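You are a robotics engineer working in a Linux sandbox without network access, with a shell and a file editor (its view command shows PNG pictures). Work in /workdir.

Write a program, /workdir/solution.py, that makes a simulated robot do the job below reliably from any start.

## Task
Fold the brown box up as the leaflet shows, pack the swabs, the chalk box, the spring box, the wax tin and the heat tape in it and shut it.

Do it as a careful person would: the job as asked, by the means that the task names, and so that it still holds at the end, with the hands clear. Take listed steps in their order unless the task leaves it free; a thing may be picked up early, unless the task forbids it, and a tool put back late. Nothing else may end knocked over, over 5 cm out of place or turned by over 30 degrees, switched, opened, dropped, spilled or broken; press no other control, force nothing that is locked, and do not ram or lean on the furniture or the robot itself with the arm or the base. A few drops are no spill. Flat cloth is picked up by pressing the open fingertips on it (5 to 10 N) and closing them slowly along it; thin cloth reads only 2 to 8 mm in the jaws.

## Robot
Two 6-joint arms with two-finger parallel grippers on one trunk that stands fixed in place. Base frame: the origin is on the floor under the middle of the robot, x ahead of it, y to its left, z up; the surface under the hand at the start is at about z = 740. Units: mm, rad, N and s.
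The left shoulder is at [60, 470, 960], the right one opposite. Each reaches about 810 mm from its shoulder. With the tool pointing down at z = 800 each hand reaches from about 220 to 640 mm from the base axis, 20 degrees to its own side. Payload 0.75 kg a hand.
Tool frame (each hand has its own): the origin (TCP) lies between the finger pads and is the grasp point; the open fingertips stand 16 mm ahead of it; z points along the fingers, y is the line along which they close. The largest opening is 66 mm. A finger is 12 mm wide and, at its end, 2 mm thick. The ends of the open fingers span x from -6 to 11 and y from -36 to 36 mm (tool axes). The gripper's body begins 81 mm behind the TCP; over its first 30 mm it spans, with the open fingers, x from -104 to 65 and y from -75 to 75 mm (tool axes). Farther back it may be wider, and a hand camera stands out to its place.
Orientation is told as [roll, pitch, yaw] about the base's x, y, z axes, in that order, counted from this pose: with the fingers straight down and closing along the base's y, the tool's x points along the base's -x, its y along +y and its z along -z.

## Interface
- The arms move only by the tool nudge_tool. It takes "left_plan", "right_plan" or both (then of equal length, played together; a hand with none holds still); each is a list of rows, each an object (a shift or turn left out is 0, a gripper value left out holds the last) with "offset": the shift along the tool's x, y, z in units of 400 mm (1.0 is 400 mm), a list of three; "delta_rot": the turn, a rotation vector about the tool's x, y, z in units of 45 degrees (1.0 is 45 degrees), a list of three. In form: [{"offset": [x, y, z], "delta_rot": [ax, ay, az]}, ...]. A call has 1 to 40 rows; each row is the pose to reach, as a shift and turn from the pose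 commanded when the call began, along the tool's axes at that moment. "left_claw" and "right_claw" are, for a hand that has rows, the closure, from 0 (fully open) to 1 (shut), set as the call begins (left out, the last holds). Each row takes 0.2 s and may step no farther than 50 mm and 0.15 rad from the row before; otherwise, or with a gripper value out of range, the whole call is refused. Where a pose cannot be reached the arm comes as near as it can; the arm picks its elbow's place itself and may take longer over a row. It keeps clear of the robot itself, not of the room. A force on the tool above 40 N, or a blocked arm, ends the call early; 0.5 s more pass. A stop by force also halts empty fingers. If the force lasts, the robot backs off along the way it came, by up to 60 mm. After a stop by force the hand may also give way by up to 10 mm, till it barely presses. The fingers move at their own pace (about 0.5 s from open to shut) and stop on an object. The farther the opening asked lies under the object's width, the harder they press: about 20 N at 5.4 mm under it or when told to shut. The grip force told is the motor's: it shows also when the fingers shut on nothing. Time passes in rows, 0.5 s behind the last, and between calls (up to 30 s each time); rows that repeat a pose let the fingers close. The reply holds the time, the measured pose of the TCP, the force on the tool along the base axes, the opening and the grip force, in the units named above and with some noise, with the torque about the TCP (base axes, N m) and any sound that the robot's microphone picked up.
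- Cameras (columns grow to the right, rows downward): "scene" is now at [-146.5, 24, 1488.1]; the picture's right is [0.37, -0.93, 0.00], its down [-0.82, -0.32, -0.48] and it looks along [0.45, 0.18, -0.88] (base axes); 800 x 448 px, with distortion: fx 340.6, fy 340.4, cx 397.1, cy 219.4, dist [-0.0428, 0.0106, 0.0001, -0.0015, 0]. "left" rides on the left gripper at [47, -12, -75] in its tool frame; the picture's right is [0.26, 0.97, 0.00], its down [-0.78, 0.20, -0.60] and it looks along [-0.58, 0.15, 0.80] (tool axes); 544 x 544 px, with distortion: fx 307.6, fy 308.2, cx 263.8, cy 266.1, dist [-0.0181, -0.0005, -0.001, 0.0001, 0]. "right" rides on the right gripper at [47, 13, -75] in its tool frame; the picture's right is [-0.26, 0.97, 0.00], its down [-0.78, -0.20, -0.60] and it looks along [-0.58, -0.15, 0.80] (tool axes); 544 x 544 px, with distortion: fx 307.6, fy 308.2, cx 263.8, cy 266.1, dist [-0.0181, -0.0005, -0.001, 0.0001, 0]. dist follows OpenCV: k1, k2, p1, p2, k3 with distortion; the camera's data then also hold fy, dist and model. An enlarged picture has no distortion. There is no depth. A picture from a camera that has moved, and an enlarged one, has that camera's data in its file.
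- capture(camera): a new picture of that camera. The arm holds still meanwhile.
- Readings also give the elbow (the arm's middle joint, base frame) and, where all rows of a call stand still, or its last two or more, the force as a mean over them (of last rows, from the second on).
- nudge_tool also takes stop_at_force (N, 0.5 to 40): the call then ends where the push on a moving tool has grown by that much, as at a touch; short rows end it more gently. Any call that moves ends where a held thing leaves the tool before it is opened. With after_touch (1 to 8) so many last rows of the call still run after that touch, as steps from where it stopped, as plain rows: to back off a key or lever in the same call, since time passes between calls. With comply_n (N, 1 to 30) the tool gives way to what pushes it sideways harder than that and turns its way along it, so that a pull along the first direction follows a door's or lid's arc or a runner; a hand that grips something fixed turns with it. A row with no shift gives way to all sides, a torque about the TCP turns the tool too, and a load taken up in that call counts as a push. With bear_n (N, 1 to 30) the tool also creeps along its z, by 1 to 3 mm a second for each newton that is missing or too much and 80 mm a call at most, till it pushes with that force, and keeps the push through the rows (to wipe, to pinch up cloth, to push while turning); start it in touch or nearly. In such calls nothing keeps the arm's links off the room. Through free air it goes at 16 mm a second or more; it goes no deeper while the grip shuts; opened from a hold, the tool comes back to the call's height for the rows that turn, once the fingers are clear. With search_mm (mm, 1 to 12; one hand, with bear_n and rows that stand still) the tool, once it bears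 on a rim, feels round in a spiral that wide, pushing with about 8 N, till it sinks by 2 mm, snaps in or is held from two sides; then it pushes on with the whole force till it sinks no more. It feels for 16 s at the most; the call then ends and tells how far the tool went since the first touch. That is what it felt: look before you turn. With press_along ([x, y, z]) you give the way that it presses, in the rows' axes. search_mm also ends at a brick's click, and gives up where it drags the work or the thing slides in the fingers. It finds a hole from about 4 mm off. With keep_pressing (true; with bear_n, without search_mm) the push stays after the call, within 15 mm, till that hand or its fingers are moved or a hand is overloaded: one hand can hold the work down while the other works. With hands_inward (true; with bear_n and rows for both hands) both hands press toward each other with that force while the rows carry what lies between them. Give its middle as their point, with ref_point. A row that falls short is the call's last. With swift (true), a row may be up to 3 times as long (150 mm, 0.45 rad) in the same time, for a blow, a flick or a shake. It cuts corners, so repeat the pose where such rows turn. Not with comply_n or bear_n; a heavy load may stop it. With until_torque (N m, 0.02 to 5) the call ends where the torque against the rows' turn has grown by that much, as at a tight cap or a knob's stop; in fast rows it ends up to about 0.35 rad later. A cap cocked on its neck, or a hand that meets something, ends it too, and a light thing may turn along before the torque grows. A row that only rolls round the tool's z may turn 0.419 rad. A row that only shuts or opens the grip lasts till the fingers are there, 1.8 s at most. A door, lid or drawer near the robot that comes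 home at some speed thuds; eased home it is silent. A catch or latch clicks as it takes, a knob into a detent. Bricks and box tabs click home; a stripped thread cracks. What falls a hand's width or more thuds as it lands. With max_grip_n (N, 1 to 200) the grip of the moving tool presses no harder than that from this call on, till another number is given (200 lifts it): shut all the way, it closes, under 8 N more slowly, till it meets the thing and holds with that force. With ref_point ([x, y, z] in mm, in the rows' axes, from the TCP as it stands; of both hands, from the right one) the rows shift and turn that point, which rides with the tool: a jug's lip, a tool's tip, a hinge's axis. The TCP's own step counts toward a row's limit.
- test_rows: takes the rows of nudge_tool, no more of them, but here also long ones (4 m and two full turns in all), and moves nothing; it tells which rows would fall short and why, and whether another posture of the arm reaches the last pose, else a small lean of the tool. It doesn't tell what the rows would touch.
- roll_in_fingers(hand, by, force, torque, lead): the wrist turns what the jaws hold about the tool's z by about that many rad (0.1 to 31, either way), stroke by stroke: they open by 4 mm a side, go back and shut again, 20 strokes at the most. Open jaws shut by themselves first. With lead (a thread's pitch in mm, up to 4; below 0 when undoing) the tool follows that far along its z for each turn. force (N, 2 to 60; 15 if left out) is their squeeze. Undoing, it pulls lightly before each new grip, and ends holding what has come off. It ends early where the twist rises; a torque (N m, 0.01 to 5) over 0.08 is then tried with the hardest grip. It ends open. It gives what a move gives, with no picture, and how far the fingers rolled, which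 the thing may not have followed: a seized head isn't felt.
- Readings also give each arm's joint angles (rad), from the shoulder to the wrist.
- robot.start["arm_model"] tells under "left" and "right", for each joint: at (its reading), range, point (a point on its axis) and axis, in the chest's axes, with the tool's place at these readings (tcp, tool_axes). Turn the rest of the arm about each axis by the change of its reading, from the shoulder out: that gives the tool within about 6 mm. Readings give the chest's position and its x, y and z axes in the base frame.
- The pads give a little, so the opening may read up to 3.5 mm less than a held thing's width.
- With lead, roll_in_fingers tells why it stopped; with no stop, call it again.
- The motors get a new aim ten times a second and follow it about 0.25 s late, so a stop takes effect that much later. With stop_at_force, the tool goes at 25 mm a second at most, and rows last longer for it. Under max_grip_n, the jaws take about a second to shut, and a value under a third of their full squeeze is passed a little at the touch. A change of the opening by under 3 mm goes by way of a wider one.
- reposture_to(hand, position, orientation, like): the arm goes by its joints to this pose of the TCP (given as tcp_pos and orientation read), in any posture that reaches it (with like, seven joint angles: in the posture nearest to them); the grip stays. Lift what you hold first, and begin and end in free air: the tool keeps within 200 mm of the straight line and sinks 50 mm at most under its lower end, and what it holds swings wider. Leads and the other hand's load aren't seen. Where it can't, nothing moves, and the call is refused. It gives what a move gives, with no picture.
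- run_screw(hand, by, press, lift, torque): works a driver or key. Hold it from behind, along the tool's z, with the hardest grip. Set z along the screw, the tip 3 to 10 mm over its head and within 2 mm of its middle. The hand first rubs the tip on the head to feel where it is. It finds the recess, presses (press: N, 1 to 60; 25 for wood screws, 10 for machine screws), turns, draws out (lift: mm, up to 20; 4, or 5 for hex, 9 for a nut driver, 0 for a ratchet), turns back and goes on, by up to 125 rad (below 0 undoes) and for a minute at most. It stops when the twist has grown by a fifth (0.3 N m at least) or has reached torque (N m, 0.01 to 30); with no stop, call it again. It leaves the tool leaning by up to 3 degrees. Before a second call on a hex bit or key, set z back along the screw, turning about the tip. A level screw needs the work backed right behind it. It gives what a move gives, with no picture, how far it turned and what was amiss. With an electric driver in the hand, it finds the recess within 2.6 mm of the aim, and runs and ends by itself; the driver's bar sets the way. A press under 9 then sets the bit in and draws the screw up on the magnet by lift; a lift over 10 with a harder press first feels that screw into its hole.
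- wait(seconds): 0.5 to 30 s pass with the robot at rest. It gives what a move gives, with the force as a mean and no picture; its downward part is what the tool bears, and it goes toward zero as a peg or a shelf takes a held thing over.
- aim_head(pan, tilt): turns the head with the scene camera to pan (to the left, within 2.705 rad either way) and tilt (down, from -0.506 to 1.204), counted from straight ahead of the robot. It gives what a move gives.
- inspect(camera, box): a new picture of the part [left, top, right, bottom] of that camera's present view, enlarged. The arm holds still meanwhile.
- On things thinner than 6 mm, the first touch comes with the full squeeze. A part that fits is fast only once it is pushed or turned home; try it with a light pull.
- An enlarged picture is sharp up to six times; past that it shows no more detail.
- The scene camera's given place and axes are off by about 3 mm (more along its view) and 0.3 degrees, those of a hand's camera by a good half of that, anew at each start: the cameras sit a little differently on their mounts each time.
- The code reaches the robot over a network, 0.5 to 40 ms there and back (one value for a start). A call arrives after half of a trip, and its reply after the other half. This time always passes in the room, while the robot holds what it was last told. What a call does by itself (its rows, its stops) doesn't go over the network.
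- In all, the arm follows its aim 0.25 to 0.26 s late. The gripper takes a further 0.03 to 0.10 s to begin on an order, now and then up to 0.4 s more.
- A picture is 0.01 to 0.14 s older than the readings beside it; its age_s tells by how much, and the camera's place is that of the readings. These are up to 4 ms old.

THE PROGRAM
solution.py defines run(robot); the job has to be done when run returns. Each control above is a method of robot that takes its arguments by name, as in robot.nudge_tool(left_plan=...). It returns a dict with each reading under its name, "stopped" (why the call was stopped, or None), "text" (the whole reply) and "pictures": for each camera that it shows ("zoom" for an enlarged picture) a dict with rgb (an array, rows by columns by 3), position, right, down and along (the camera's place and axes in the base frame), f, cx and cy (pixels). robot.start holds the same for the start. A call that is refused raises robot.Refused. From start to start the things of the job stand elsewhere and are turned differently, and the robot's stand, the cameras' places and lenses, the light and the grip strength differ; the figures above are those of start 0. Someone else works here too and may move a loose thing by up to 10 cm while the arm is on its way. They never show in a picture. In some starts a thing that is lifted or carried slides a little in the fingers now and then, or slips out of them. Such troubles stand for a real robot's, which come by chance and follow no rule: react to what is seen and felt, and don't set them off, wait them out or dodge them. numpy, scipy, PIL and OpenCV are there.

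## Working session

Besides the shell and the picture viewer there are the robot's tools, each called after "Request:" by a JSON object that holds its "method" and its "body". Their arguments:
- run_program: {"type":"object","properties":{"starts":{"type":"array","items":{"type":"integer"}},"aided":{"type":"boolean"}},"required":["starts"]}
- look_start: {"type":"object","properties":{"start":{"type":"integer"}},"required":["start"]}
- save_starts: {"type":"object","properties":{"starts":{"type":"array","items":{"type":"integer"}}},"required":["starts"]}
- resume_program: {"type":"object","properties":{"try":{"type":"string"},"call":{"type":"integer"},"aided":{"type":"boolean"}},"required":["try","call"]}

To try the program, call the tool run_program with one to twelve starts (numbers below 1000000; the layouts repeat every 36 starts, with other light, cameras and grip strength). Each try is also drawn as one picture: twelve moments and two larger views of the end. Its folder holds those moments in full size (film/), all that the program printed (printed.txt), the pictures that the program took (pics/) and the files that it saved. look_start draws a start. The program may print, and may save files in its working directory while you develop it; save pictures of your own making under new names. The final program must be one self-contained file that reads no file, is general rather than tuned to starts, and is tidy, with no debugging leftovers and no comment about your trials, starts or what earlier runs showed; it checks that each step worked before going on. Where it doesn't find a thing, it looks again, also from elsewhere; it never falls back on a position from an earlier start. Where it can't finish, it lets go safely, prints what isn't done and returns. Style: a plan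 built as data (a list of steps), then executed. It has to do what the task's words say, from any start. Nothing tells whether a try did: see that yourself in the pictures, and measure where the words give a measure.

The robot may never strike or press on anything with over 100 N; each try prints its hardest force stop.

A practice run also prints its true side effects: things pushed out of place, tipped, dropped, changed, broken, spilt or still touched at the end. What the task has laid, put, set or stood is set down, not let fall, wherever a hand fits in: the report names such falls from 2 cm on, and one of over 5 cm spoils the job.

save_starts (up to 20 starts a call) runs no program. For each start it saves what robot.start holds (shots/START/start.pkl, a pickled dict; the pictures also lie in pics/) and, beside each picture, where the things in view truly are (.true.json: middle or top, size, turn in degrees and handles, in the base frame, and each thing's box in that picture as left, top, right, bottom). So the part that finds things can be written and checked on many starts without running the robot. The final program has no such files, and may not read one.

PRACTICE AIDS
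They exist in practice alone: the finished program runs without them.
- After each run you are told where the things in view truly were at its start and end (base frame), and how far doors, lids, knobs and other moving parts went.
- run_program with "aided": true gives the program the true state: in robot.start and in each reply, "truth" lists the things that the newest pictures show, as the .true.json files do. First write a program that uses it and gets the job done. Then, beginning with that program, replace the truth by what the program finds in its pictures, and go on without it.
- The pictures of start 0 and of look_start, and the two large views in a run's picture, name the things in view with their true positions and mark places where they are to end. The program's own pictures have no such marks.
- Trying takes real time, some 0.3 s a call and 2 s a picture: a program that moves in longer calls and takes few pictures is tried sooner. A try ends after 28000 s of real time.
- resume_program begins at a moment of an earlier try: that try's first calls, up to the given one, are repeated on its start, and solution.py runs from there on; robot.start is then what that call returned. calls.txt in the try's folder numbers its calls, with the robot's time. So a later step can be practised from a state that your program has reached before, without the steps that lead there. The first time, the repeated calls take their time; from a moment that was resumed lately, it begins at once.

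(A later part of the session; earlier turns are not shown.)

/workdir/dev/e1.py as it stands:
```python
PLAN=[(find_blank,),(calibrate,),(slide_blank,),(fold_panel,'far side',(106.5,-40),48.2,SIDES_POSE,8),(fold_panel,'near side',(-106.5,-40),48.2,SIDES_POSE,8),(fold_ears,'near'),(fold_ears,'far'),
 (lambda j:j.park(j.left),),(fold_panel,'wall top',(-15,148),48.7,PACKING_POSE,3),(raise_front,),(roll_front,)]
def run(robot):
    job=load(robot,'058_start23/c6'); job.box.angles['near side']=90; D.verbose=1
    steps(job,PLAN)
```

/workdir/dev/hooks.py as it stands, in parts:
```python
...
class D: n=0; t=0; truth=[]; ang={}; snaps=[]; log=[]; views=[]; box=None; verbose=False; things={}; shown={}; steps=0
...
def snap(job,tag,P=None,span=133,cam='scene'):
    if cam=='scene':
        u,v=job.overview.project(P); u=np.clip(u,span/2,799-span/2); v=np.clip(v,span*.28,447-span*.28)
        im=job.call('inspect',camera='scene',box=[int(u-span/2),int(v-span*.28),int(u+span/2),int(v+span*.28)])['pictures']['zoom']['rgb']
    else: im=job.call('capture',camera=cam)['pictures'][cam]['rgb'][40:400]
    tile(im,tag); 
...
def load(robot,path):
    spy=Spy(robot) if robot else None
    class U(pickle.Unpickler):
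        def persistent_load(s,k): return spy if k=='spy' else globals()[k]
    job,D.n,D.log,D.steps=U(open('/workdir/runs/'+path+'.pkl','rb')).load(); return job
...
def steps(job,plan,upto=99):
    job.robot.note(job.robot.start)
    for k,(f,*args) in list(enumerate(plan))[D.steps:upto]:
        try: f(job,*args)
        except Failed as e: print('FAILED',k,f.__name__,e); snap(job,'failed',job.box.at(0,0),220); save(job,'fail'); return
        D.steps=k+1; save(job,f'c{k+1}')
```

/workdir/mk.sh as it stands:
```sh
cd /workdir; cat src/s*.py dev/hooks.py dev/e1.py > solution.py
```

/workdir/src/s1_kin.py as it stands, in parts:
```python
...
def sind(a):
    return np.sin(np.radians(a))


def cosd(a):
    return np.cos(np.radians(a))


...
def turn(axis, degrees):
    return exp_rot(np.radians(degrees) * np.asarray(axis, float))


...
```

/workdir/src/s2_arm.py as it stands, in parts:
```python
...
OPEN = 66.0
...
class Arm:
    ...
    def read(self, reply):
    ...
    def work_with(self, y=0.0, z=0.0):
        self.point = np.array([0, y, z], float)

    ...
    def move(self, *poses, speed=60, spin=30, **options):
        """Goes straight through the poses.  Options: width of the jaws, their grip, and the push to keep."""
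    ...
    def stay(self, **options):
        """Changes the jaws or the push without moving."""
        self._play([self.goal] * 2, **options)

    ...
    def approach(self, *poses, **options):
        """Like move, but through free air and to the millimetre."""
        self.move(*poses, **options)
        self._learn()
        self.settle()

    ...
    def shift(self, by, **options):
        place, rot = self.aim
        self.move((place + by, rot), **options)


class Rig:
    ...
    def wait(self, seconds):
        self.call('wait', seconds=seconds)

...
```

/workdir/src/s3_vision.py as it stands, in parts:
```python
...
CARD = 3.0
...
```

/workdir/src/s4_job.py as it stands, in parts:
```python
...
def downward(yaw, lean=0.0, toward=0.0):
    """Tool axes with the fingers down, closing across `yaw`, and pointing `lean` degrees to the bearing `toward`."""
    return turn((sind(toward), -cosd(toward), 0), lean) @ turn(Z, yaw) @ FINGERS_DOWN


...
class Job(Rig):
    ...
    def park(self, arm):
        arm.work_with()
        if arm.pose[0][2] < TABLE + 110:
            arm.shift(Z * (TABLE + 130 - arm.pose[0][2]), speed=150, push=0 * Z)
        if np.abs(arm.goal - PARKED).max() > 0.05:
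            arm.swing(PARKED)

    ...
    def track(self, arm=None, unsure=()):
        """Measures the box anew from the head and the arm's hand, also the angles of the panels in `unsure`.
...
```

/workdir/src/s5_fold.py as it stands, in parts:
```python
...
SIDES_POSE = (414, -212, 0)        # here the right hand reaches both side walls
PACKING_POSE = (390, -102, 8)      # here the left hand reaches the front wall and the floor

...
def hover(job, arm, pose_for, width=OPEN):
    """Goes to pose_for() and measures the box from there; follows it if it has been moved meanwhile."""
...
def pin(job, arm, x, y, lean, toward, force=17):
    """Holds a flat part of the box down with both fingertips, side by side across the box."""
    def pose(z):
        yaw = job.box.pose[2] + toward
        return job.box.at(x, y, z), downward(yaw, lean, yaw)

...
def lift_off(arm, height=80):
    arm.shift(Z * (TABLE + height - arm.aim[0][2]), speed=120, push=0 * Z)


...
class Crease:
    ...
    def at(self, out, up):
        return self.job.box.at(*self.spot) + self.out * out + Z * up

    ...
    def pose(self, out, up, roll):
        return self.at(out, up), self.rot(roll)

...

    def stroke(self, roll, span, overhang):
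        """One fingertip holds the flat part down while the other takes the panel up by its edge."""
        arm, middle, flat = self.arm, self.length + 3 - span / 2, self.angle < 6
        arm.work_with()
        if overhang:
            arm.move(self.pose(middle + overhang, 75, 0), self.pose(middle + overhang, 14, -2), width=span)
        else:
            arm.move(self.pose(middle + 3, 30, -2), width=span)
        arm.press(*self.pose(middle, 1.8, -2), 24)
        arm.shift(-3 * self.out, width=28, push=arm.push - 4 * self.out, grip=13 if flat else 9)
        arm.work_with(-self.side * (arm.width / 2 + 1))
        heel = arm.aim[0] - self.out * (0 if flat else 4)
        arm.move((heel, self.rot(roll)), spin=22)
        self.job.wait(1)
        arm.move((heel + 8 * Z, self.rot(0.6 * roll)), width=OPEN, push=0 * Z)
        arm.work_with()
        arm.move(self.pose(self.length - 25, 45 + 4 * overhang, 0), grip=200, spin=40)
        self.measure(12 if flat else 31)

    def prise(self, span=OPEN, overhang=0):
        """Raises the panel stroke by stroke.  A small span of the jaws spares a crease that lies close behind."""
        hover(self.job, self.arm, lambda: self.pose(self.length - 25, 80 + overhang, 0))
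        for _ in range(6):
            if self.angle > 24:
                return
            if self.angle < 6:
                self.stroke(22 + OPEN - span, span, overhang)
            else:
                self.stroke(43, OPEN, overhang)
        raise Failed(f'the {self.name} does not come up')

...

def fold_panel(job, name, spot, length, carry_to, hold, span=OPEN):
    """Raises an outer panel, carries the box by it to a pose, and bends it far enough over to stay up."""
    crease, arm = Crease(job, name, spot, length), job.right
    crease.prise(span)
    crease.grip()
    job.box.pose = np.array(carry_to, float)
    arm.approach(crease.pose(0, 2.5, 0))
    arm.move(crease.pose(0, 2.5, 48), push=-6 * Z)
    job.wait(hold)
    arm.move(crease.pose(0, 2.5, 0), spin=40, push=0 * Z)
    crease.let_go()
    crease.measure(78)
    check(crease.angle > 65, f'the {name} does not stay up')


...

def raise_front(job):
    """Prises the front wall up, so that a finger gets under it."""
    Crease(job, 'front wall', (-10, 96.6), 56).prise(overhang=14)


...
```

Request:
{"method": "resume_program", "body": {"try": "058_start23", "call": 153, "aided": true}}

```text
start 23: the program ran to its end; ended at 445 s after 119 calls; force stops 0; side effects: none; picture: runs/059_start23/film.png
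truly, at the start (base frame, mm): brown box middle [437.0, -215.0, 741.0], turned -172.0 degrees; swabs middle [480.0, 182.0, 750.0], turned 115.0 degrees; brown box inside top [438.0, -217.0, 743.0], turned -172.0 degrees; chalk box middle [384.0, 276.0, 749.0], turned -116.0 degrees; spring box middle [562.0, 44.0, 750.0], turned -142.0 degrees; wax tin middle [440.0, 73.0, 750.0], turned 112.0 degrees; heat tape middle [288.0, 33.0, 749.0], turned 78.0 degrees; brown box right front ear middle [290.0, -113.0, 741.0], turned to -0.0 degrees (shut 90.0, open 0.0); brown box front wall middle [420.0, -96.0, 741.0], turned to -0.0 degrees (shut 90.0, open 0.0); brown box wall top middle [416.0, -69.0, 741.0], turned to -0.0 degrees (shut 90.0, open 0.0); brown box right side middle [308.0, -234.0, 741.0], turned to 0.0 degrees (shut 90.0, open 0.0); brown box inner wall middle [412.0, -42.0, 741.0], turned to 0.0 degrees (shut 90.0, open 0.0); brown box left front ear middle [549.0, -75.0, 741.0], turned to -0.0 degrees (shut 90.0, open 0.0); brown box right back ear middle [326.0, -353.0, 741.0], turned to 0.0 degrees (shut 90.0, open 0.0); brown box back wall middle [455.0, -335.0, 741.0], turned to -0.0 degrees (shut 90.0, open 0.0); brown box left side middle [567.0, -196.0, 741.0], turned to 0.0 degrees (shut 90.0, open 0.0)
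truly, at the end (base frame, mm): brown box middle [408.0, -257.0, 742.0], turned -177.0 degrees; swabs middle [480.0, 182.0, 750.0], turned 115.0 degrees; brown box inside top [408.0, -259.0, 743.0], turned -177.0 degrees; chalk box middle [384.0, 276.0, 749.0], turned -116.0 degrees; spring box middle [562.0, 44.0, 750.0], turned -142.0 degrees; wax tin middle [440.0, 73.0, 750.0], turned 112.0 degrees; heat tape middle [288.0, 33.0, 749.0], turned 78.0 degrees; brown box inner wall middle [399.0, -84.0, 752.0], turned to -1.1 degrees (shut 90.0, open 0.0); brown box wall top middle [401.0, -109.0, 743.0], turned to 22.0 degrees (shut 90.0, open 0.0); brown box front wall middle [402.0, -136.0, 741.0], turned to -0.0 degrees (shut 90.0, open 0.0); brown box right front ear middle [325.0, -166.0, 766.0], turned to 86.6 degrees (shut 90.0, open 0.0); brown box left front ear middle [481.0, -158.0, 766.0], turned to 86.6 degrees (shut 90.0, open 0.0); brown box right side middle [301.0, -262.0, 766.0], turned to 88.8 degrees (shut 90.0, open 0.0); brown box left side middle [515.0, -252.0, 766.0], turned to 89.5 degrees (shut 90.0, open 0.0); brown box right back ear middle [333.0, -358.0, 766.0], turned to 81.3 degrees (shut 90.0, open 0.0); brown box left back ear middle [493.0, -350.0, 766.0], turned to 82.0 degrees (shut 90.0, open 0.0)
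truly, parts that move: brown box right front ear turns from 90 (shut) to 0 (open) degrees: -0 at the start, -37.3 to 154.2 on the way, 86.6 at the end; brown box front wall turns from 90 (shut) to 0 (open) degrees: -0 at the start, -1.8 to 0.9 on the way, -0 at the end; brown box wall top turns from 90 (shut) to 0 (open) degrees: -0 at the start, -0.2 to 49.1 on the way, 22 at the end; brown box right side turns from 90 (shut) to 0 (open) degrees: 0 at the start, 0 to 150.7 on the way, 88.8 at the end; brown box inner wall turns from 90 (shut) to 0 (open) degrees: 0 at the start, -1.6 to 14.9 on the way, -1.1 at the end; brown box left front ear turns from 90 (shut) to 0 (open) degrees: -0 at the start, -56.4 to 154.3 on the way, 86.6 at the end; brown box right back ear turns from 90 (shut) to 0 (open) degrees: 0 at the start, -37.8 to 147.7 on the way, 81.3 at the end; brown box back wall turns from 90 (shut) to 0 (open) degrees: -0 at the start, -1 to 0.1 on the way, 0 at the end
1] wt=4(1) ns=90(2) nfe=88(2) nbe=82(2) fs=93(1) ffe=88(2) fbe=82(1) [320  13] [167   1] | B414,-233,742,2 t0 
242 405 stroke+7 r e [-0.4  0.2 -1. ] z29.0 w 65.9 F [2 0 4] B414,-233,742,2 t0 
243 406 stroke+8 r e [-0.7 -0.4 -0.9] z4.9 w 65.9 F [1 3 5] B414,-233,742,2 t0 
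244 408 stroke+8 r e [-1.  -2.4  0.8] z1.6 w 65.9 F [ 3  4 25] B414,-233,742,2 t0 
245 409 stroke+9 r e [-1.4  0.5 -0.1] z1.6 w 64.4 F [ 9 15 21] B413,-235,742,2 t0 
246 411 stroke+12 r e [-1.2 -0.3 -0.2] z2.6 w 61.6 F [ 7  8 24] B413,-235,741,2 t0 WT=22 IW=14
248 414 stroke+14 r e [ 1.3 -0.4  3.9] z14.7 w 65.9 F [-9 -9  2] B412,-240,742,2 t0 WT=6 IW=-1
249 416 stroke+16 r e [-0.4 -0.9  0.7] z45.7 w 65.9 F [-10 -12   1] B412,-240,742,2 t0 
251 416 track [ 406.8 -240.9    2.3] wt=5(1) ns=90(2) nfe=88(2) nbe=82(2) fs=93(0) ffe=88(2) fbe=82(2) [341  11] [145   2] | B412,-240,742,2 t0 
252 418 stroke+7 r e [-0.6 -0.1 -1.4] z28.6 w 65.9 F [-2 -2  3] B412,-240,742,2 t0 
253 420 stroke+8 r e [-1.   0.   0.1] z5.9 w 65.9 F [2 3 5] B412,-240,742,2 t0 
254 421 stroke+8 r e [-2.2 -1.8  0.6] z1.4 w 65.5 F [-4 -6 25] B412,-240,741,2 t0 
255 422 stroke+9 r e [-0.6  1.9  0.2] z1.6 w 64.0 F [10 18 22] B412,-240,742,2 t0 
256 424 stroke+12 r e [-0.7  1.6  0. ] z2.6 w 60.8 F [ 8 11 22] B412,-240,741,2 t0 WT=24 IW=13
258 428 stroke+14 r e [ 0.8 -0.3  4.4] z15.0 w 65.9 F [-8 -8  2] B410,-248,742,2 t0 WT=8 IW=-1
259 429 stroke+16 r e [-0.2  0.1 -0.6] z44.4 w 65.9 F [ -9 -12   1] B410,-248,742,2 t0 
261 429 track [ 405.3 -248.1    2.4] wt=7(1) ns=90(2) nfe=88(2) nbe=82(2) fs=93(0) ffe=88(2) fbe=82(1) [347   9] [117   3] | B410,-248,742,2 t0 
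262 431 stroke+7 r e [-0.6 -0.  -0.8] z29.2 w 65.9 F [1 1 4] B410,-248,742,2 t0 
263 433 stroke+8 r e [-0.3 -0.  -0. ] z5.8 w 65.9 F [2 2 4] B410,-248,742,2 t0 
264 434 stroke+8 r e [-1.  -1.8  0.6] z1.4 w 65.9 F [ 3  3 25] B410,-248,741,2 t0 
265 435 stroke+9 r e [-0.7  1.6  0. ] z1.5 w 64.0 F [11 17 22] B410,-248,742,3 t0 
266 439 stroke+12 r e [-1.2  2.4 -1. ] z1.6 w 56.2 F [ 4 10 18] B410,-250,742,3 t0 WT=49 IW=14
268 442 stroke+14 r e [-1.8 -2.8 -2.1] z8.4 w 65.9 F [-5 -5 -2] B408,-257,742,3 t0 WT=22 IW=-1
269 445 stroke+16 r e [-0.9 -0.4 -0.5] z44.5 w 65.9 F [ -8 -11   2] B408,-257,742,3 t0 
271 445 track [ 403.2 -257.4    2.9] wt=21(1) ns=90(2) nfe=88(2) nbe=82(2) fs=93(0) ffe=88(2) fbe=82(1) [347   9] [117   4] | B408,-257,742,3 t0 
FAILED 8 fold_panel the wall top does not come up
CHECKPOINT fail 272 445 B408,-257,742,3 t0 nS=89 fS=90 WT=22 nF=87 fF=87 nB=81 fB=82
```

```bash
cd /workdir; grep -E "track|CHECK" runs/059_start23/printed.txt | cut -c1-220 | head -20
python3 - <<'E'
s=open('src/s5_fold.py').read()
s=s.replace('''    def stroke(self, roll, span, overhang):
        """One fingertip holds the flat part down while the other takes the panel up by its edge."""
        arm, middle, flat = self.arm, self.length + 3 - span / 2, self.angle < 6
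        arm.work_with()
        if overhang:
            arm.move(self.pose(middle + overhang, 75, 0), self.pose(middle + overhang, 14, -2), width=span)
        else:
            arm.move(self.pose(middle + 3, 30, -2), width=span)
''','''    def stroke(self, roll, overhang):
        """One fingertip holds the flat part down while the other takes the panel up by its edge."""
        arm, middle, flat = self.arm, self.length + 3 - OPEN / 2, self.angle < 6
        arm.work_with()
        if overhang:
            arm.move(self.pose(middle + overhang, 75, 0), self.pose(middle + overhang, 14, -2))
        else:
            arm.move(self.pose(middle + 3, 30, -2))
''')
s=s.replace('''    def prise(self, span=OPEN, overhang=0):
        """Raises the panel stroke by stroke.  A small span of the jaws spares a crease that lies close behind."""''','''    def prise(self, slack=0, overhang=0):
        """Raises the panel stroke by stroke.  `slack` is the angle by which a crease farther out gives way."""''')
s=s.replace('''            if self.angle < 6:
                self.stroke(22 + OPEN - span, span, overhang)
            else:
                self.stroke(43, OPEN, overhang)
''','''            self.stroke(22 + slack if self.angle < 6 else 43 + slack / 3, overhang)
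''')
s=s.replace("carry_to, hold, span=OPEN)","carry_to, hold, slack=0)").replace("crease.prise(span)","crease.prise(slack)")
open('src/s5_fold.py','w').write(s)
s=open('dev/e1.py').read()
s=s.replace("PACKING_POSE,3)","PACKING_POSE,3,14)").replace("'058_start23/c6'); job.box.angles['near side']=90;","'059_start23/c8');")
open('dev/e1.py','w').write(s)
E
sh mk.sh; cat dev/dry.py; python3 dev/dry.py 23 v 2>&1 | grep -E "FAILED|dry|DRY|Error"
```

```text
156 264 track [ 411.1 -214.7    0.6] ns=90(1) nfe=88(2) nbe=82(2) fs=80(0) [390   6] [278   8] | B417,-214,742,1 t0 
161 272 track [ 411.8 -213.5    0.5] ns=90(2) nfe=88(2) nbe=82(2) fs=80(1) [412  13] [33  0] | B417,-214,742,1 t0 
170 288 track [ 411.  -213.9    0.3] ns=90(2) nfe=88(2) nbe=82(2) fs=89(0) ffe=-12(1) fbe=-14(1) [444  12] [45 18] | B416,-214,742,0 t0 
178 303 track [ 410.4 -214.1    0.1] ns=90(2) nfe=88(2) nbe=82(2) fs=93(0) ffe=-28(1) fbe=-27(1) [474  16] [44  6] | B415,-214,742,0 t0 
181 305 track [ 408.9 -214.     0.2] ns=90(1) nfe=88(1) nbe=82(2) fs=93(0) ffe=-28(0) fbe=-27(0) [475  16] [280   8] | B415,-214,742,0 t0 
191 326 track [ 410.7 -214.4    0.5] ns=90(1) nfe=88(2) nbe=82(2) fs=93(0) ffe=-28(0) fbe=82(1) [404  16] [172  72] | B416,-214,742,0 t0 
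CHECKPOINT c7 202 352 B419,-209,742,2 t0 nS=89 fS=90 nF=87 fF=87 fB=82
CHECKPOINT c8 204 357 B419,-209,742,2 t0 nS=89 fS=90 nF=87 fF=87 nB=81 fB=82
207 360 track [ 413.9 -209.1    1.8] ns=90(2) nfe=88(2) nbe=82(2) fs=93(0) ffe=88(2) fbe=82(2) [398  16] [138   2] | B419,-209,742,2 t0 
217 373 track [ 412.7 -216.7    1.7] wt=1(1) ns=90(2) nfe=88(2) nbe=82(2) fs=93(1) ffe=88(2) fbe=82(1) [306  22] [156   1] | B418,-216,742,2 t0 
229 388 track [ 410.5 -225.9    2.1] wt=3(1) ns=90(2) nfe=88(2) nbe=82(2) fs=93(0) ffe=88(2) fbe=82(1) [270  16] [163   3] | B416,-226,742,2 t0 
241 403 track [ 408.7 -233.7    2.1] wt=4(1) ns=90(2) nfe=88(2) nbe=82(2) fs=93(1) ffe=88(2) fbe=82(1) [320  13] [167   1] | B414,-233,742,2 t0 
251 416 track [ 406.8 -240.9    2.3] wt=5(1) ns=90(2) nfe=88(2) nbe=82(2) fs=93(0) ffe=88(2) fbe=82(2) [341  11] [145   2] | B412,-240,742,2 t0 
261 429 track [ 405.3 -248.1    2.4] wt=7(1) ns=90(2) nfe=88(2) nbe=82(2) fs=93(0) ffe=88(2) fbe=82(1) [347   9] [117   3] | B410,-248,742,2 t0 
271 445 track [ 403.2 -257.4    2.9] wt=21(1) ns=90(2) nfe=88(2) nbe=82(2) fs=93(0) ffe=88(2) fbe=82(1) [347   9] [117   4] | B408,-257,742,3 t0 
CHECKPOINT fail 272 445 B408,-257,742,3 t0 nS=89 fS=90 WT=22 nF=87 fF=87 nB=81 fB=82
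"""Kinematic dry run: catches Python errors and unreachable poses. Vision is stubbed."""
import sys,os,json,pickle,numpy as np,io,contextlib
os.makedirs('/tmp/dry',exist_ok=True); os.chdir('/tmp/dry')
G={'__name__':'sol'}; exec(compile(open('/workdir/solution.py').read(),'/workdir/solution.py','exec'),G); G['DRY']=True
st=int(sys.argv[1]); S=pickle.load(open(f'/workdir/shots/{st}/start.pkl','rb')); S['truth']=json.load(open(f'/workdir/shots/{st}/pics/000_scene.true.json'))['things']
def _b(*r): return np.stack(np.meshgrid(*[np.linspace(a,b,2+int(abs(b-a)/10)) for a,b in r]),-1).reshape(-1,3)
HULL=np.vstack([_b((-27,27),(-27,27),(-45,-75)),_b((-33,22),(-75,75),(-80,-108)),_b((-110,-35),(-25,25),(-92,-135)),_b((40,65),(-25,25),(-70,-92)),_b((-35,35),(-35,35),(-108,-230))])
from scipy.spatial import cKDTree
def call(s,name,**k):
    r=dict(S); r["pictures"]=dict(S["pictures"],zoom=S["pictures"]["scene"]); HH=[]; f=sys._getframe(1); w=[]
    while f: w.append(f'{f.f_code.co_name}+{f.f_lineno-f.f_code.co_firstlineno}'); f=f.f_back
    G['D'].t+=.8+.2*len(k.get('left_plan',k.get('right_plan',[])))+k.get('seconds',0)
    for a in s.arms:
        a.q=a.goal.copy(); a.force=-a.push
        if a.name+'_claw' in k: a.width=66*(1-k[a.name+'_claw'])
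        p,R=G['forward'](a.name,a.q+a.offsets); H=p+HULL@R.T; HH.append(H)
        if H[:,2].min()<744: print('DRY table',w[3:6],a.name,H[:,2].min(),file=sys.stderr)
        if (H[:,0]-.3*(H[:,2]-740)).max()>612: print('DRY leaflet',w[3:6],(H[:,0]-.3*(H[:,2]-740)).max(),file=sys.stderr)
        if ((H[:,0]<192)&(H[:,2]<845)).any(): print('DRY plate',w[3:6],a.name,file=sys.stderr)
    d=cKDTree(HH[0]).query(HH[1])[0].min()
    if d<25: print('DRY hands',w[3:6],d,file=sys.stderr)
    return r
G['Rig'].call=call; G['Arm'].regain_aim=lambda a:None
G['fit_outline']=lambda v,m,s,r:(np.zeros(len(s)),np.zeros(len(s)))
G['View'].votes=lambda *a:np.array([300,0]); G['fingertip_error']=lambda *a:0; G['check']=lambda *a:None
b=[t for t in S['truth'] if t['name']=='brown box'][0]
G['search_box']=lambda *a:(1,np.r_[b['centre'][:2],(b['yaw']+360)%360-180])
class Rb: start=S; Refused=RuntimeError
with contextlib.redirect_stdout(sys.stdout if len(sys.argv)>2 else io.StringIO()): G['run'](Rb)
print('dry ok',int(G['D'].t),'s',len(G['D'].views),'views')
dry ok 159 s 18 views
```

Request:
{"method": "resume_program", "body": {"try": "059_start23", "call": 204, "aided": true}}

```text
start 23: the program ran to its end; ended at 491 s after 94 calls; force stops 0; side effects: none; picture: runs/060_start23/film.png
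truly, at the start (base frame, mm): brown box middle [437.0, -215.0, 741.0], turned -172.0 degrees; swabs middle [480.0, 182.0, 750.0], turned 115.0 degrees; brown box inside top [438.0, -217.0, 743.0], turned -172.0 degrees; chalk box middle [384.0, 276.0, 749.0], turned -116.0 degrees; spring box middle [562.0, 44.0, 750.0], turned -142.0 degrees; wax tin middle [440.0, 73.0, 750.0], turned 112.0 degrees; heat tape middle [288.0, 33.0, 749.0], turned 78.0 degrees; brown box right front ear middle [290.0, -113.0, 741.0], turned to -0.0 degrees (shut 90.0, open 0.0); brown box front wall middle [420.0, -96.0, 741.0], turned to -0.0 degrees (shut 90.0, open 0.0); brown box wall top middle [416.0, -69.0, 741.0], turned to -0.0 degrees (shut 90.0, open 0.0); brown box right side middle [308.0, -234.0, 741.0], turned to 0.0 degrees (shut 90.0, open 0.0); brown box inner wall middle [412.0, -42.0, 741.0], turned to 0.0 degrees (shut 90.0, open 0.0); brown box left front ear middle [549.0, -75.0, 741.0], turned to -0.0 degrees (shut 90.0, open 0.0); brown box right back ear middle [326.0, -353.0, 741.0], turned to 0.0 degrees (shut 90.0, open 0.0); brown box back wall middle [455.0, -335.0, 741.0], turned to -0.0 degrees (shut 90.0, open 0.0); brown box left side middle [567.0, -196.0, 741.0], turned to 0.0 degrees (shut 90.0, open 0.0)
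truly, at the end (base frame, mm): brown box middle [394.0, -126.0, 741.0], turned -173.0 degrees; swabs middle [480.0, 182.0, 750.0], turned 115.0 degrees; brown box inside top [394.0, -127.0, 743.0], turned -173.0 degrees; chalk box middle [384.0, 276.0, 749.0], turned -116.0 degrees; spring box middle [562.0, 44.0, 750.0], turned -142.0 degrees; wax tin middle [438.0, 83.0, 750.0], turned 109.0 degrees; heat tape middle [280.0, 62.0, 749.0], turned 83.0 degrees; brown box inner wall middle [380.0, -4.0, 801.0], turned to 71.3 degrees (shut 90.0, open 0.0); brown box wall top middle [379.0, 7.0, 778.0], turned to 6.3 degrees (shut 90.0, open 0.0); brown box back wall middle [408.0, -245.0, 741.0], turned to -0.0 degrees (shut 90.0, open 0.0); brown box front wall middle [381.0, -12.0, 759.0], turned to 44.7 degrees (shut 90.0, open 0.0); brown box right back ear middle [324.0, -231.0, 768.0], turned to 82.0 degrees (shut 90.0, open 0.0); brown box left back ear middle [486.0, -212.0, 767.0], turned to 82.3 degrees (shut 90.0, open 0.0); brown box left front ear middle [461.0, -23.0, 767.0], turned to 87.9 degrees (shut 90.0, open 0.0); brown box right front ear middle [304.0, -41.0, 768.0], turned to 86.9 degrees (shut 90.0, open 0.0); brown box right side middle [286.0, -138.0, 766.0], turned to 85.3 degrees (shut 90.0, open 0.0)
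truly, parts that move: brown box right front ear turns from 90 (shut) to 0 (open) degrees: -0 at the start, -0 to 90 on the way, 86.9 at the end; brown box front wall turns from 90 (shut) to 0 (open) degrees: -0 at the start, -0.5 to 90.5 on the way, 44.7 at the end; brown box wall top turns from 90 (shut) to 0 (open) degrees: -0 at the start, -0.2 to 14.9 on the way, 6.3 at the end; brown box right side turns from 90 (shut) to 0 (open) degrees: 0 at the start, 0 to 89 on the way, 85.3 at the end; brown box inner wall turns from 90 (shut) to 0 (open) degrees: 0 at the start, -0.3 to 125.8 on the way, 71.3 at the end; brown box left front ear turns from 90 (shut) to 0 (open) degrees: -0 at the start, -56.4 to 155.7 on the way, 87.9 at the end; brown box right back ear turns from 90 (shut) to 0 (open) degrees: 0 at the start, 0 to 82 on the way, 82 at the end; brown box back wall turns from 90 (shut) to 0 (open) degrees: -0 at the start, -1.9 to 2.2 on the way, -0 at the end
3 447 track [ 387.  -121.9    7.8] fw=26(1) wt=75(1) ns=90(2) nfe=88(2) nbe=82(2) fs=93(1) ffe=88(2) fbe=82(1) [305  42] [107  20] | B392,-123,741,8 t0 
CHECKPOINT c10 263 447 B392,-123,741,8 t0 nS=88 fS=87 FW=32 WT=6 IW=72 nF=87 fF=87 nB=81 fB=82
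264 452 hover+3 r e [ 0.2 -0.3  0.1] z80.1 w 65.9 F [10  5 -5] B392,-123,741,8 t0 
266 452 track [ 386.7 -122.6    7.8] fw=26(1) wt=75(2) ns=90(1) nfe=88(2) nbe=82(2) fs=93(0) ffe=88(2) fbe=82(2) [417  13] [46 41] | B392,-123,741,8 t0 
267 455 pin+8 r e [0.9 0.5 0.5] z10.4 w 65.5 F [-6 -3  6] B393,-122,741,8 t0 
268 456 pin+8 r e [ 0.6 -0.8  1. ] z5.9 w 65.9 F [ 2  0 20] B392,-122,741,8 t0 
269 460 hover+3 l e [-0.3  1.6 -1.2] z108.8 w 65.9 F [1 0 4] B392,-122,741,8 t0 
271 460 track [ 386.  -123.5    7.8] fw=26(1) wt=75(1) ns=90(2) nfe=88(2) nbe=82(2) fs=93(0) ffe=88(2) fbe=82(2) [360  10] [96 16] | B392,-122,741,8 t0 
272 464 roll_front+16 l e [-0.   2.5 -0.2] z38.3 w 65.9 F [-7  7  6] B392,-122,741,8 t0 FW=50 WT=9 IW=95
273 464 roll_front+16 l e [-0.8 -0.1 -1.1] z37.5 w 65.9 F [-6  7  6] B392,-122,741,8 t0 FW=32 WT=6 IW=80
274 467 roll_front+17 l e [-5.9 -2.8 -1.6] z45.4 w 65.9 F [-8 17  5] B393,-122,741,8 t0 FW=90 IW=71 nF=90 fF=90
!! 275 stopped in row 3 (left hand): the held thing left the tool; the commanded pose is now the  []
277 472 roll_front+19 l e [-2.6  1.6 -9.5] z28.1 w 52.3 F [-8 12  4] B397,-126,741,7 t0 FW=61 nF=87 fF=88
279 474 roll_front+19 l e [-2.2  1.  -9.5] z22.7 w 45.6 F [-9 15  3] B397,-126,741,7 t0 FW=65
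!! 281 stopped in row 5 (left hand): the held thing left the tool; the commanded pose is now the  []
283 478 roll_front+19 l e [-1.5 -2.1 -9.8] z18.1 w 39.8 F [-10  19   1] B397,-126,742,7 t0 FW=74
285 479 roll_front+19 l e [ 0.3 -4.3 -8.8] z15.8 w 35.9 F [-15  27   0] B398,-127,742,7 t1 FW=77 WT=2 IW=79
287 481 roll_front+21 l e [ 0.6 -2.3 -6.2] z10.9 w 35.5 F [-15  18   0] B398,-127,745,6 t2 FW=55 BW=2 WT=9 IW=102
!! 289 stopped in row 2 (left hand): the held thing left the tool; the commanded pose is now the  []
291 486 roll_front+23 l e [ 6.4 12.4 -7.6] z9.6 w 34.7 F [ 10 -24   8] B397,-124,741,7 t0 FW=45 BW=0 WT=6 IW=72
293 487 roll_front+25 l e [  0.4   9.6 -17.6] z7.4 w 65.5 F [ 15 -24  -6] B397,-124,741,7 t0 FW=40
295 489 lift_off+1 l e [4.4 2.4 2.4] z102.4 w 65.5 F [ 1 -2  2] B397,-124,741,7 t0 FW=45
298 491 lift_off+1 r e [-3.7 -2.1 -7.9] z72.1 w 65.9 F [ 1  0 -8] B394,-126,741,7 t0 nS=85
CHECKPOINT c11 298 491 B394,-126,741,7 t0 nS=85 FW=45 WT=6 IW=71 nF=87 fF=88 nB=82 fB=82
```

```bash
cd /workdir; head -48 runs/060_start23/printed.txt | cut -c1-170 | sed 's/ns=.*fbe=[0-9()]*//'
```

```text
205 360 hover+3 r e [0.4 0.7 1.2] z81.2 w 65.9 F [-10 -12   1] B416,-209,742,1 t0 nS=89 fS=87 nF=87 fF=88 nB=81 fB=82
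207 360 track [ 410.5 -209.8    1.2]  [407  13] [136   5] | B416,-209,742,1 t0 
208 362 stroke+7 r e [0.8 0.8 1.5] z31.5 w 65.9 F [ -9 -11   2] B416,-209,742,1 t0 
209 364 stroke+8 r e [0.4 0.2 0.2] z6.0 w 65.9 F [1 3 4] B416,-209,742,1 t0 
210 365 stroke+8 r e [-0.1 -1.   1. ] z1.8 w 65.5 F [ 7  8 24] B416,-209,742,1 t0 
211 366 stroke+9 r e [-0.6  1.4 -0.2] z1.6 w 64.0 F [10 19 21] B416,-209,742,1 t0 
212 369 stroke+12 r e [-1.6 -4.5 -6.2] z-3.3 w 39.0 F [ 3  7 17] B415,-212,742,1 t0 WT=3 IW=8
214 373 stroke+14 r e [2.5 0.3 6.4] z17.3 w 65.9 F [-10  -9   2] B415,-219,742,2 t0 
215 375 stroke+16 r e [0.9 0.4 0.3] z45.3 w 65.9 F [-11 -14   1] B415,-219,742,2 t0 
217 375 track [ 409.4 -219.1    1.5] wt=10(1)  [258  23] [120   4] | B415,-219,742,2 t0 
218 376 stroke+7 r e [-0.2 -0.3 -0.3] z29.7 w 65.9 F [1 1 4] B415,-219,742,2 t0 
219 378 stroke+8 r e [ 0.2 -0.2 -0.4] z5.4 w 65.9 F [2 3 3] B415,-219,742,2 t0 
220 380 stroke+8 r e [-0.2 -1.2  0.8] z1.6 w 65.9 F [ 1  0 23] B415,-219,742,2 t0 
221 381 stroke+9 r e [-0.6  1.5 -0.1] z1.5 w 62.8 F [ 9 16 20] B414,-218,742,2 t0 
222 384 stroke+12 r e [-1.4  0.5 -3. ] z-0.2 w 49.5 F [ 4 10 18] B414,-222,742,2 t0 WT=12 IW=65
224 388 stroke+14 r e [ 0. -1.  0.] z10.8 w 65.5 F [-5 -4 -2] B413,-224,742,2 t0 WT=5 IW=32
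225 390 stroke+16 r e [ 0.1 -0.8  0.2] z45.2 w 65.5 F [-10 -12   2] B413,-224,742,2 t0 
227 390 track [ 408.1 -226.1    2.1] wt=33(1)  [284  18] [113  10] | B413,-224,742,2 t0 
228 393 grip+10 r e [-0.1  0.8  0.4] z3.4 w 48.8 F [3 4 4] B413,-224,742,2 t0 
229 394 grip+12 r e [ 4.9 -1.8  6.5] z15.6 w 2.0 F [-2 -3 14] B417,-220,742,2 t0 WT=8 IW=64
230 396 grip+13 r e [0.3 0.5 2.9] z27.9 w 2.0 F [13 17 -6] B414,-221,744,2 t1 FW=6 WT=12 IW=60
231 399 fold_panel+6 r e [ 2.8 -2.1  1.4] z3.9 w 2.0 F [-12 -22   2] B397,-107,743,7 t1 FW=8 WT=15 IW=65
232 400 fold_panel+6 r e [ 1.2 -1.8 -0.2] z2.3 w 2.0 F [-1 -3  4] B396,-106,743,8 t1 
233 400 fold_panel+6 r e [-0.1 -0.6 -2. ] z0.5 w 2.0 F [ 4  4 -5] B395,-105,743,8 t1 FW=6 IW=68
234 404 fold_panel+7 r e [-6.2  0.1 -5.4] z-2.9 w 2.0 F [1 1 9] B394,-112,742,9 t0 FW=-0 WT=12 IW=125
236 411 fold_panel+9 r e [-3.1  1.  -4.3] z-1.8 w 2.0 F [-14 -22   2] B392,-103,743,8 t1 FW=3 WT=7 IW=79
237 413 let_go+2 r e [-3.4  1.8 -5.2] z84.8 w 65.9 F [-5 -8  0] B392,-104,741,8 t0 IW=74
239 413 track [ 387.8 -105.6    8. ] wt=75(0)  [240  63] [105  26] | B392,-104,741,8 t0 
CHECKPOINT c9 239 413 B392,-104,741,8 t0 nS=89 fS=87 WT=6 IW=74 nF=86 fF=88 nB=81 fB=82
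240 415 hover+3 r e [ 0.6 -0.6  1.4] z95.4 w 65.9 F [15 23 -1] B392,-104,741,8 t0 
242 415 track [ 388.2 -106.3    8. ] wt=75(0)  [263  42] [107  27] | B392,-104,741,8 t0 
243 417 stroke+5 r e [1.4 2.7 2.5] z16.5 w 65.9 F [-3 -6  4] B392,-104,741,8 t0 
244 419 stroke+8 r e [0.  0.8 0.8] z6.6 w 65.9 F [14 22 -6] B392,-104,741,8 t0 
245 420 stroke+8 r e [-0.7 -1.6  0.9] z1.7 w 65.9 F [ 8 12 25] B392,-105,741,8 t0 FW=1
246 422 stroke+9 r e [-0.9  1.4  0.3] z2.0 w 64.0 F [ 1  8 20] B392,-106,741,8 t0 IW=83
247 424 stroke+12 r e [-1.3  0.2  0.4] z3.2 w 61.6 F [ 8 14 22] B392,-107,741,8 t0 FW=28 WT=9
249 427 stroke+14 r e [2.5 1.3 8.2] z19.1 w 65.9 F [-10 -13   2] B393,-114,741,8 t0 FW=12 WT=6 IW=71
250 430 stroke+16 r e [ 0.1 -0.2  0. ] z101.0 w 65.9 F [-12 -20  -1] B393,-114,741,8 t0 
252 430 track [ 388.7 -116.1    7.8] fw=9(1) wt=75(1)  [293  53] [100  38] | B393,-114,741,8 t0 
253 433 stroke+5 r e [0.2 0.8 0.4] z14.4 w 65.9 F [ -9 -18   4] B393,-114,741,8 t0 
254 434 stroke+8 r e [0.1 1.2 1. ] z6.8 w 65.9 F [13 21 -6] B393,-114,741,8 t0 
255 435 stroke+8 r e [-0.3 -0.5  0.3] z6.1 w 65.9 F [12 21 -7] B393,-114,741,8 t0 
256 437 stroke+8 r e [-1.3 -1.9  1.3] z2.1 w 65.9 F [ 6 10 26] B393,-114,741,8 t0 
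257 438 stroke+9 r e [-0.7  0.4 -0.2] z1.8 w 62.4 F [10 22 22] B393,-115,741,8 t0 
258 441 stroke+12 r e [-1.2  1.6 -1. ] z2.2 w 55.0 F [ 5 13 18] B392,-116,741,8 t0 FW=65 WT=8
260 444 stroke+14 r e [ 2.2 -0.6  5.4] z16.6 w 65.9 F [ -9 -10   2] B392,-123,741,8 t0 FW=32 WT=6
261 447 stroke+16 r e [ 0.1 -0.3  0.2] z101.2 w 65.9 F [-11 -18   0] B392,-123,741,8 t0 
263 447 track [ 387.  -121.9    7.8] fw=26(1) wt=75(1)  [305  42] [107  20] | B392,-123,741,8 t0 
```

View /workdir/runs/060_start23/snaps0.jpg

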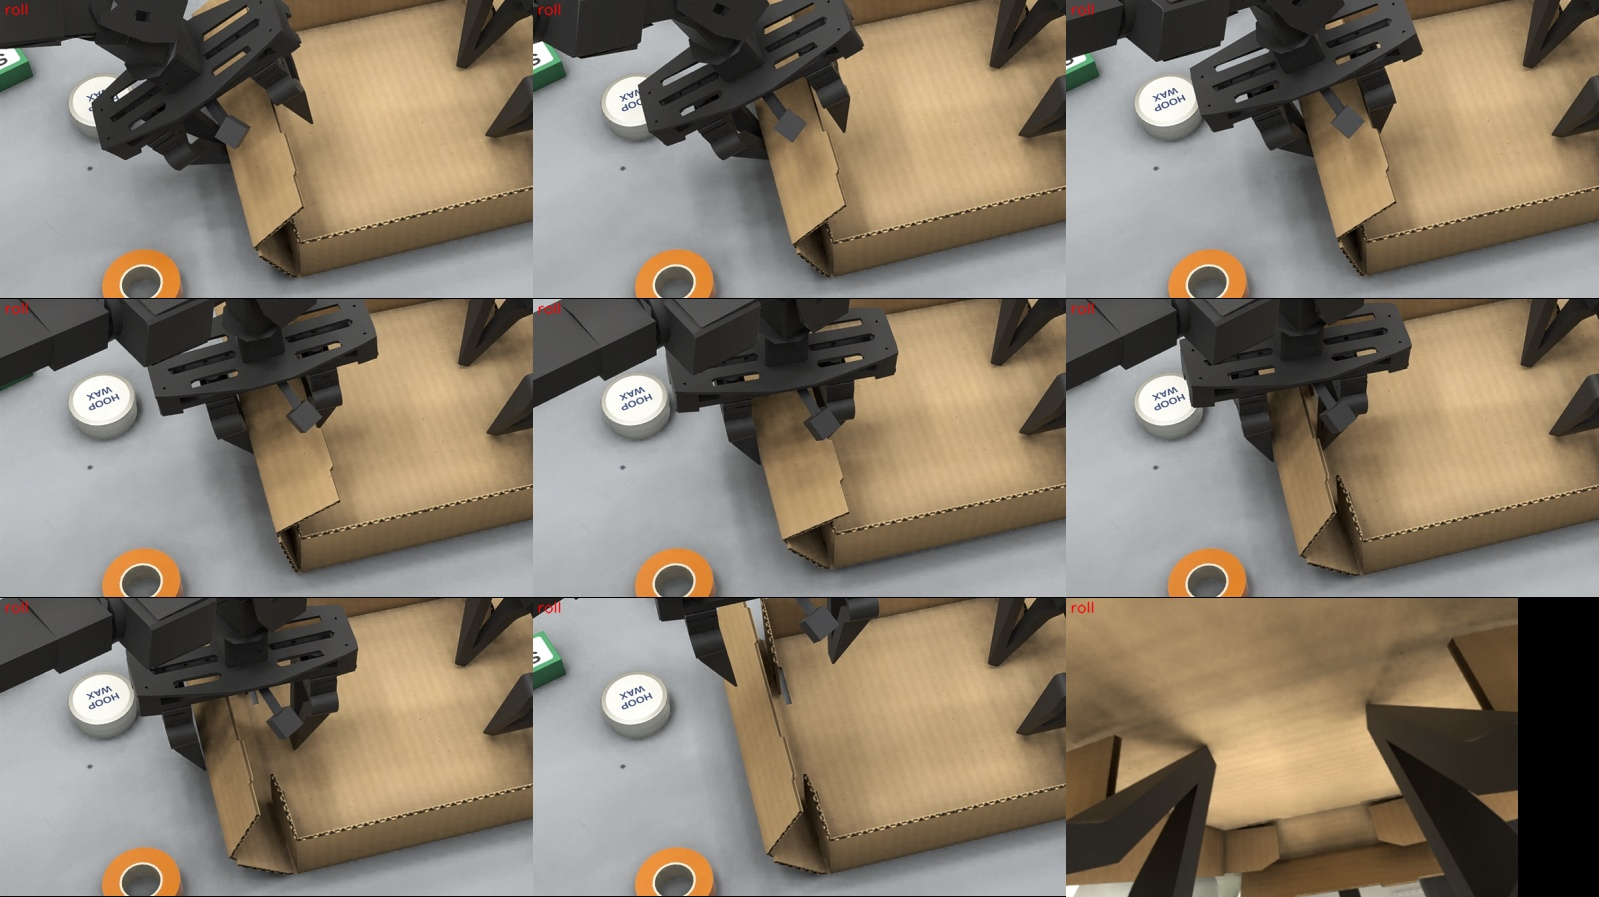

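```bash
cd /workdir; grep -E "stroke\+(8|9|12)|!!" runs/059_start23/printed.txt | head -16 | cut -c1-150; grep -h "stroke+1[12]" runs/05[0-8]*/printed.txt | cut -c1-130 | head -20
```

```text
209 363 stroke+8 r e [ 0.6 -0.1 -0.5] z5.3 w 65.9 F [-1  0  4] B419,-209,742,2 t0 
210 365 stroke+8 r e [ 0.1 -0.7  0.9] z1.7 w 65.9 F [ 8 10 24] B419,-209,742,2 t0 
211 366 stroke+9 r e [-0.5  1.6 -0.1] z1.6 w 63.6 F [ 6 14 21] B419,-208,742,2 t0 
212 368 stroke+12 r e [-0.6  1.2 -0.1] z2.7 w 61.2 F [ 9 13 21] B419,-209,741,2 t0 WT=17 IW=15
219 376 stroke+8 r e [1.  1.2 1. ] z6.8 w 65.9 F [2 2 4] B418,-216,742,2 t0 
220 377 stroke+8 r e [ 1.8 -0.4 -0.6] z5.2 w 65.9 F [0 0 4] B418,-216,742,2 t0 
221 378 stroke+8 r e [ 0.2 -2.1 -1.1] z4.7 w 65.9 F [12 16 -6] B418,-216,742,2 t0 
222 380 stroke+8 r e [-0.6 -2.9  0.8] z1.6 w 65.9 F [ 0  1 26] B417,-216,741,2 t0 
223 381 stroke+9 r e [-1.   1.4 -0.2] z1.4 w 64.4 F [10 19 22] B418,-218,741,2 t0 
224 383 stroke+12 r e [-1.4 -0.  -0.3] z2.5 w 62.0 F [ 8 13 22] B418,-219,741,2 t0 WT=18 IW=14
231 392 stroke+8 r e [-0.8 -1.5 -2.2] z3.6 w 65.9 F [1 4 3] B416,-226,742,2 t0 
232 392 stroke+8 r e [-1.4 -1.2 -2.5] z3.3 w 65.9 F [ 7 11 -6] B416,-226,742,2 t0 
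233 393 stroke+8 r e [2.8 3.2 3.2] z9.0 w 65.9 F [-2 -1 -6] B416,-226,742,2 t0 
234 395 stroke+8 r e [ 0.6 -0.2  0.8] z1.6 w 65.5 F [11 13 22] B416,-226,742,2 t0 
235 396 stroke+9 r e [-0.2  1.2 -0. ] z1.6 w 62.4 F [ 8 14 21] B416,-226,742,2 t0 
236 398 stroke+12 r e [-0.4  0.3 -0.1] z2.7 w 60.5 F [ 9 11 23] B416,-226,742,2 t0 WT=20 IW=14
181 318 stroke+12 r e [-0.2  1.9  0.4] z3.2 w 47.6 F [ 7  9 24] B418,-211,742,2 t0 WT=9 IW=34
193 334 stroke+12 r e [-0.7 -0.9 -2.6] z0.2 w 49.9 F [ 5 10 18] B415,-223,741,1 t0 WT=7 IW=70
222 378 stroke+12 r e [-0.4  0.8 -0.1] z3.0 w 60.1 F [ 6 12 22] B395,-101,741,8 t0 FW=28 WT=3
233 396 stroke+12 r e [-0.8  2.6 -0.8] z2.3 w 54.6 F [ 3 12 19] B395,-108,741,8 t0 nS=78 fS=77 FW=64 IW=76 nF=82 fF=82
209 355 stroke+12 r e [ 0.  -6.  -5.7] z-2.8 w 26.1 F [ 2  3 20] B417,-211,742,2 t0 
220 370 stroke+12 r e [-0.   1.5  0.7] z3.5 w 46.4 F [ 5  9 24] B417,-223,742,1 t0 WT=8 IW=35
230 385 stroke+12 r e [-1.  -1.3 -2.4] z0.1 w 49.5 F [ 4  9 18] B415,-237,742,1 t0 WT=6 IW=72
258 428 stroke+12 r e [-0.4  0.8  0.2] z3.1 w 60.1 F [ 7 14 24] B391,-102,741,8 t0 FW=28
268 444 stroke+12 r e [-0.4  2.4 -0.4] z2.6 w 55.0 F [ 2  9 20] B392,-110,741,8 t0 FW=63
217 368 stroke+12 r e [-0.4  0.9  0.7] z3.6 w 46.4 F [ 4  8 23] B418,-214,742,1 t0 WT=8 IW=34
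227 383 stroke+12 r e [-1.3 -0.8 -2.1] z0.4 w 49.9 F [ 4  7 18] B416,-228,741,1 t0 WT=7 IW=69
253 424 stroke+12 r e [-0.7  0.2  0.1] z3.0 w 61.6 F [ 8 16 22] B392,-103,741,9 t0 FW=28
263 440 stroke+12 r e [-1.1  1.7 -0.5] z2.4 w 55.8 F [ 5 13 19] B391,-112,741,9 t0 FW=64 fF=86
```

```bash
cd /workdir; python3 - <<'E'
s=open('src/s5_fold.py').read()
i=s.index('def raise_front')
s=s[:i]+'''def on_front(job, front, top, inner, lean, depth=13):
    """The left hand's pose with a fingertip on the outside of the inner wall, `depth` from its edge."""
    total = front + top + inner
    chain = ((48, front), (6.8, front + top), (45.3, total), (-depth, max(total, 114 - lean)), (CARD / 2, total - 90))
    y, z = sum(length * np.array([cosd(angle), sind(angle)]) for length, angle in chain)
    return job.box.at(-10, 96.6 + y, CARD / 2 + z), downward(job.box.pose[2], lean, job.box.pose[2] - 90)


def slide_to_packing(job):
    arm = job.right
    pin(job, arm, 0, -70, 35, 90, force=20)
    before, (place, rot) = job.box.at(0, -70), arm.aim
    spin = turn(Z, PACKING_POSE[2] - job.box.pose[2])
    job.box.pose = np.array(PACKING_POSE, float)
    way = job.box.at(0, -70) - before
    arm.move((place + way, spin @ rot))
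    job.track()


def raise_front(job):
    """The shut left fingers go under the raised edge and take the front wall up against the ears."""
    arm, top, inner = job.left, job.box.angles['wall top'], job.box.angles['inner wall']
    arm.work_with(-2)
    hover(job, arm, lambda: (job.box.at(-10, 230, 70), on_front(job, 0, 0, 0, 42)[1]), width=0)
    place, rot = on_front(job, 0, top, inner, 55)
    arm.approach((place + 25 * job.box.rot[:, 1], rot))
    arm.move((place, rot), speed=30)
    snap(job, 'up', job.box.at(0, 140, 20))
    arm.move(*[on_front(job, front, top + 6, inner + 6, min(55, 70 - front / 3)) for front in range(10, 91, 10)], speed=45)
    snap(job, 'up', job.box.at(0, 110, 20))
    job.wait(2)
    arm.move(*[on_front(job, front, top, inner, 30) for front in (70, 50, 35)], speed=80)
    job.box.angles['front wall'] = 48
    job.track(arm, ('front wall', 'wall top'))


def roll_front(job):
    """One left finger rolls the inner wall over the ears and pushes it into its slots."""
    arm, ahead = job.left, job.box.rot[:, 1]
    start, top, inner = (job.box.angles[name] for name in ('front wall', 'wall top', 'inner wall'))
    arm.work_with(-OPEN / 2 - 1)
    arm.approach(on_front(job, start - 10, top, inner, 25), width=OPEN)
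    arm.move(*[on_front(job, front, top + 6, inner + 6, 25, 17) for front in np.linspace(start, 90, 5)], speed=45, push=-2 * ahead)
    snap(job, 'roll', job.box.at(0, 90, 20))
    arm.move(*[on_front(job, 90, bend, inner + 13, 32 - bend / 4, 15) for bend in np.linspace(top + 12, 90, 7)], speed=30,
             push=-4 * Z - 2 * ahead)
    snap(job, 'roll', job.box.at(0, 90, 20))
    arm.move(*[on_front(job, 90, 90, bend, 12 - bend / 6, 13) for bend in (25, 35, 45, 55)], speed=30, push=-5 * Z + 2 * ahead)
    snap(job, 'roll', job.box.at(0, 90, 20))
    arm.move(*[on_front(job, 90, 90, bend, 12 - bend / 6, 11) for bend in (65, 75, 85, 92)], speed=30, push=-3 * Z + 8 * ahead)
    snap(job, 'roll', job.box.at(0, 90, 20))
    arm.stay(push=14 * ahead - 9 * Z)
    snap(job, 'roll', job.box.at(0, 90, 20))
    arm.shift(-15 * ahead, push=0 * Z)
    lift_off(arm, 100)
    snap(job, 'roll', job.box.at(0, 90, 20))
    snap(job, 'roll', cam='right')
    lift_off(job.right)
'''
s=s.replace("PACKING_POSE = (390, -102, 8) ","PACKING_POSE = (385, -80, 8)  ")
open('src/s5_fold.py','w').write(s)
open('dev/e1.py','w').write('''PLAN=[(find_blank,),(calibrate,),(slide_blank,),(fold_panel,'far side',(106.5,-40),48.2,SIDES_POSE,8),(fold_panel,'near side',(-106.5,-40),48.2,SIDES_POSE,8),(fold_ears,'near'),(fold_ears,'far'),
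 (lambda j:j.park(j.left),),(fold_panel,'wall top',(-15,148),48.7,PACKING_POSE,3,14),(slide_to_packing,),(raise_front,),(roll_front,)]
def run(robot):
    job=load(robot,'059_start23/fail'); D.steps=9; D.verbose=1
    steps(job,PLAN)
''')
E
sh mk.sh; python3 dev/dry.py 23 v 2>&1 | grep -E "FAILED|dry|DRY|Error"
```

```text
DRY table ['move+13', 'approach+2', 'raise_front+6'] left 740.0828628859982
DRY table ['move+13', 'raise_front+7', 'steps+3'] left 740.0821560615822
DRY table ['run+2', '<module>+28'] left 740.0821560615822
dry ok 67 s 7 views
```

```bash
cd /workdir; python3 - <<'E'
s=open('src/s5_fold.py').read()
s=s.replace("on_front(job, 0, top, inner, 55)","on_front(job, 0, top, inner, 42)").replace("min(55, 70 - front / 3)","42").replace("arm.move((place, rot), speed=30)\n    snap","arm.move((place, rot), speed=30, push=-4 * job.box.rot[:, 1])\n    snap").replace("for front in (70, 50, 35)], speed=80)","for front in (70, 50, 35)], speed=80, push=0 * Z)")
open('src/s5_fold.py','w').write(s)
E
sh mk.sh; python3 dev/dry.py 23 v 2>&1 | grep -E "FAILED|dry|DRY|Error"
```

```text
dry ok 67 s 7 views
```

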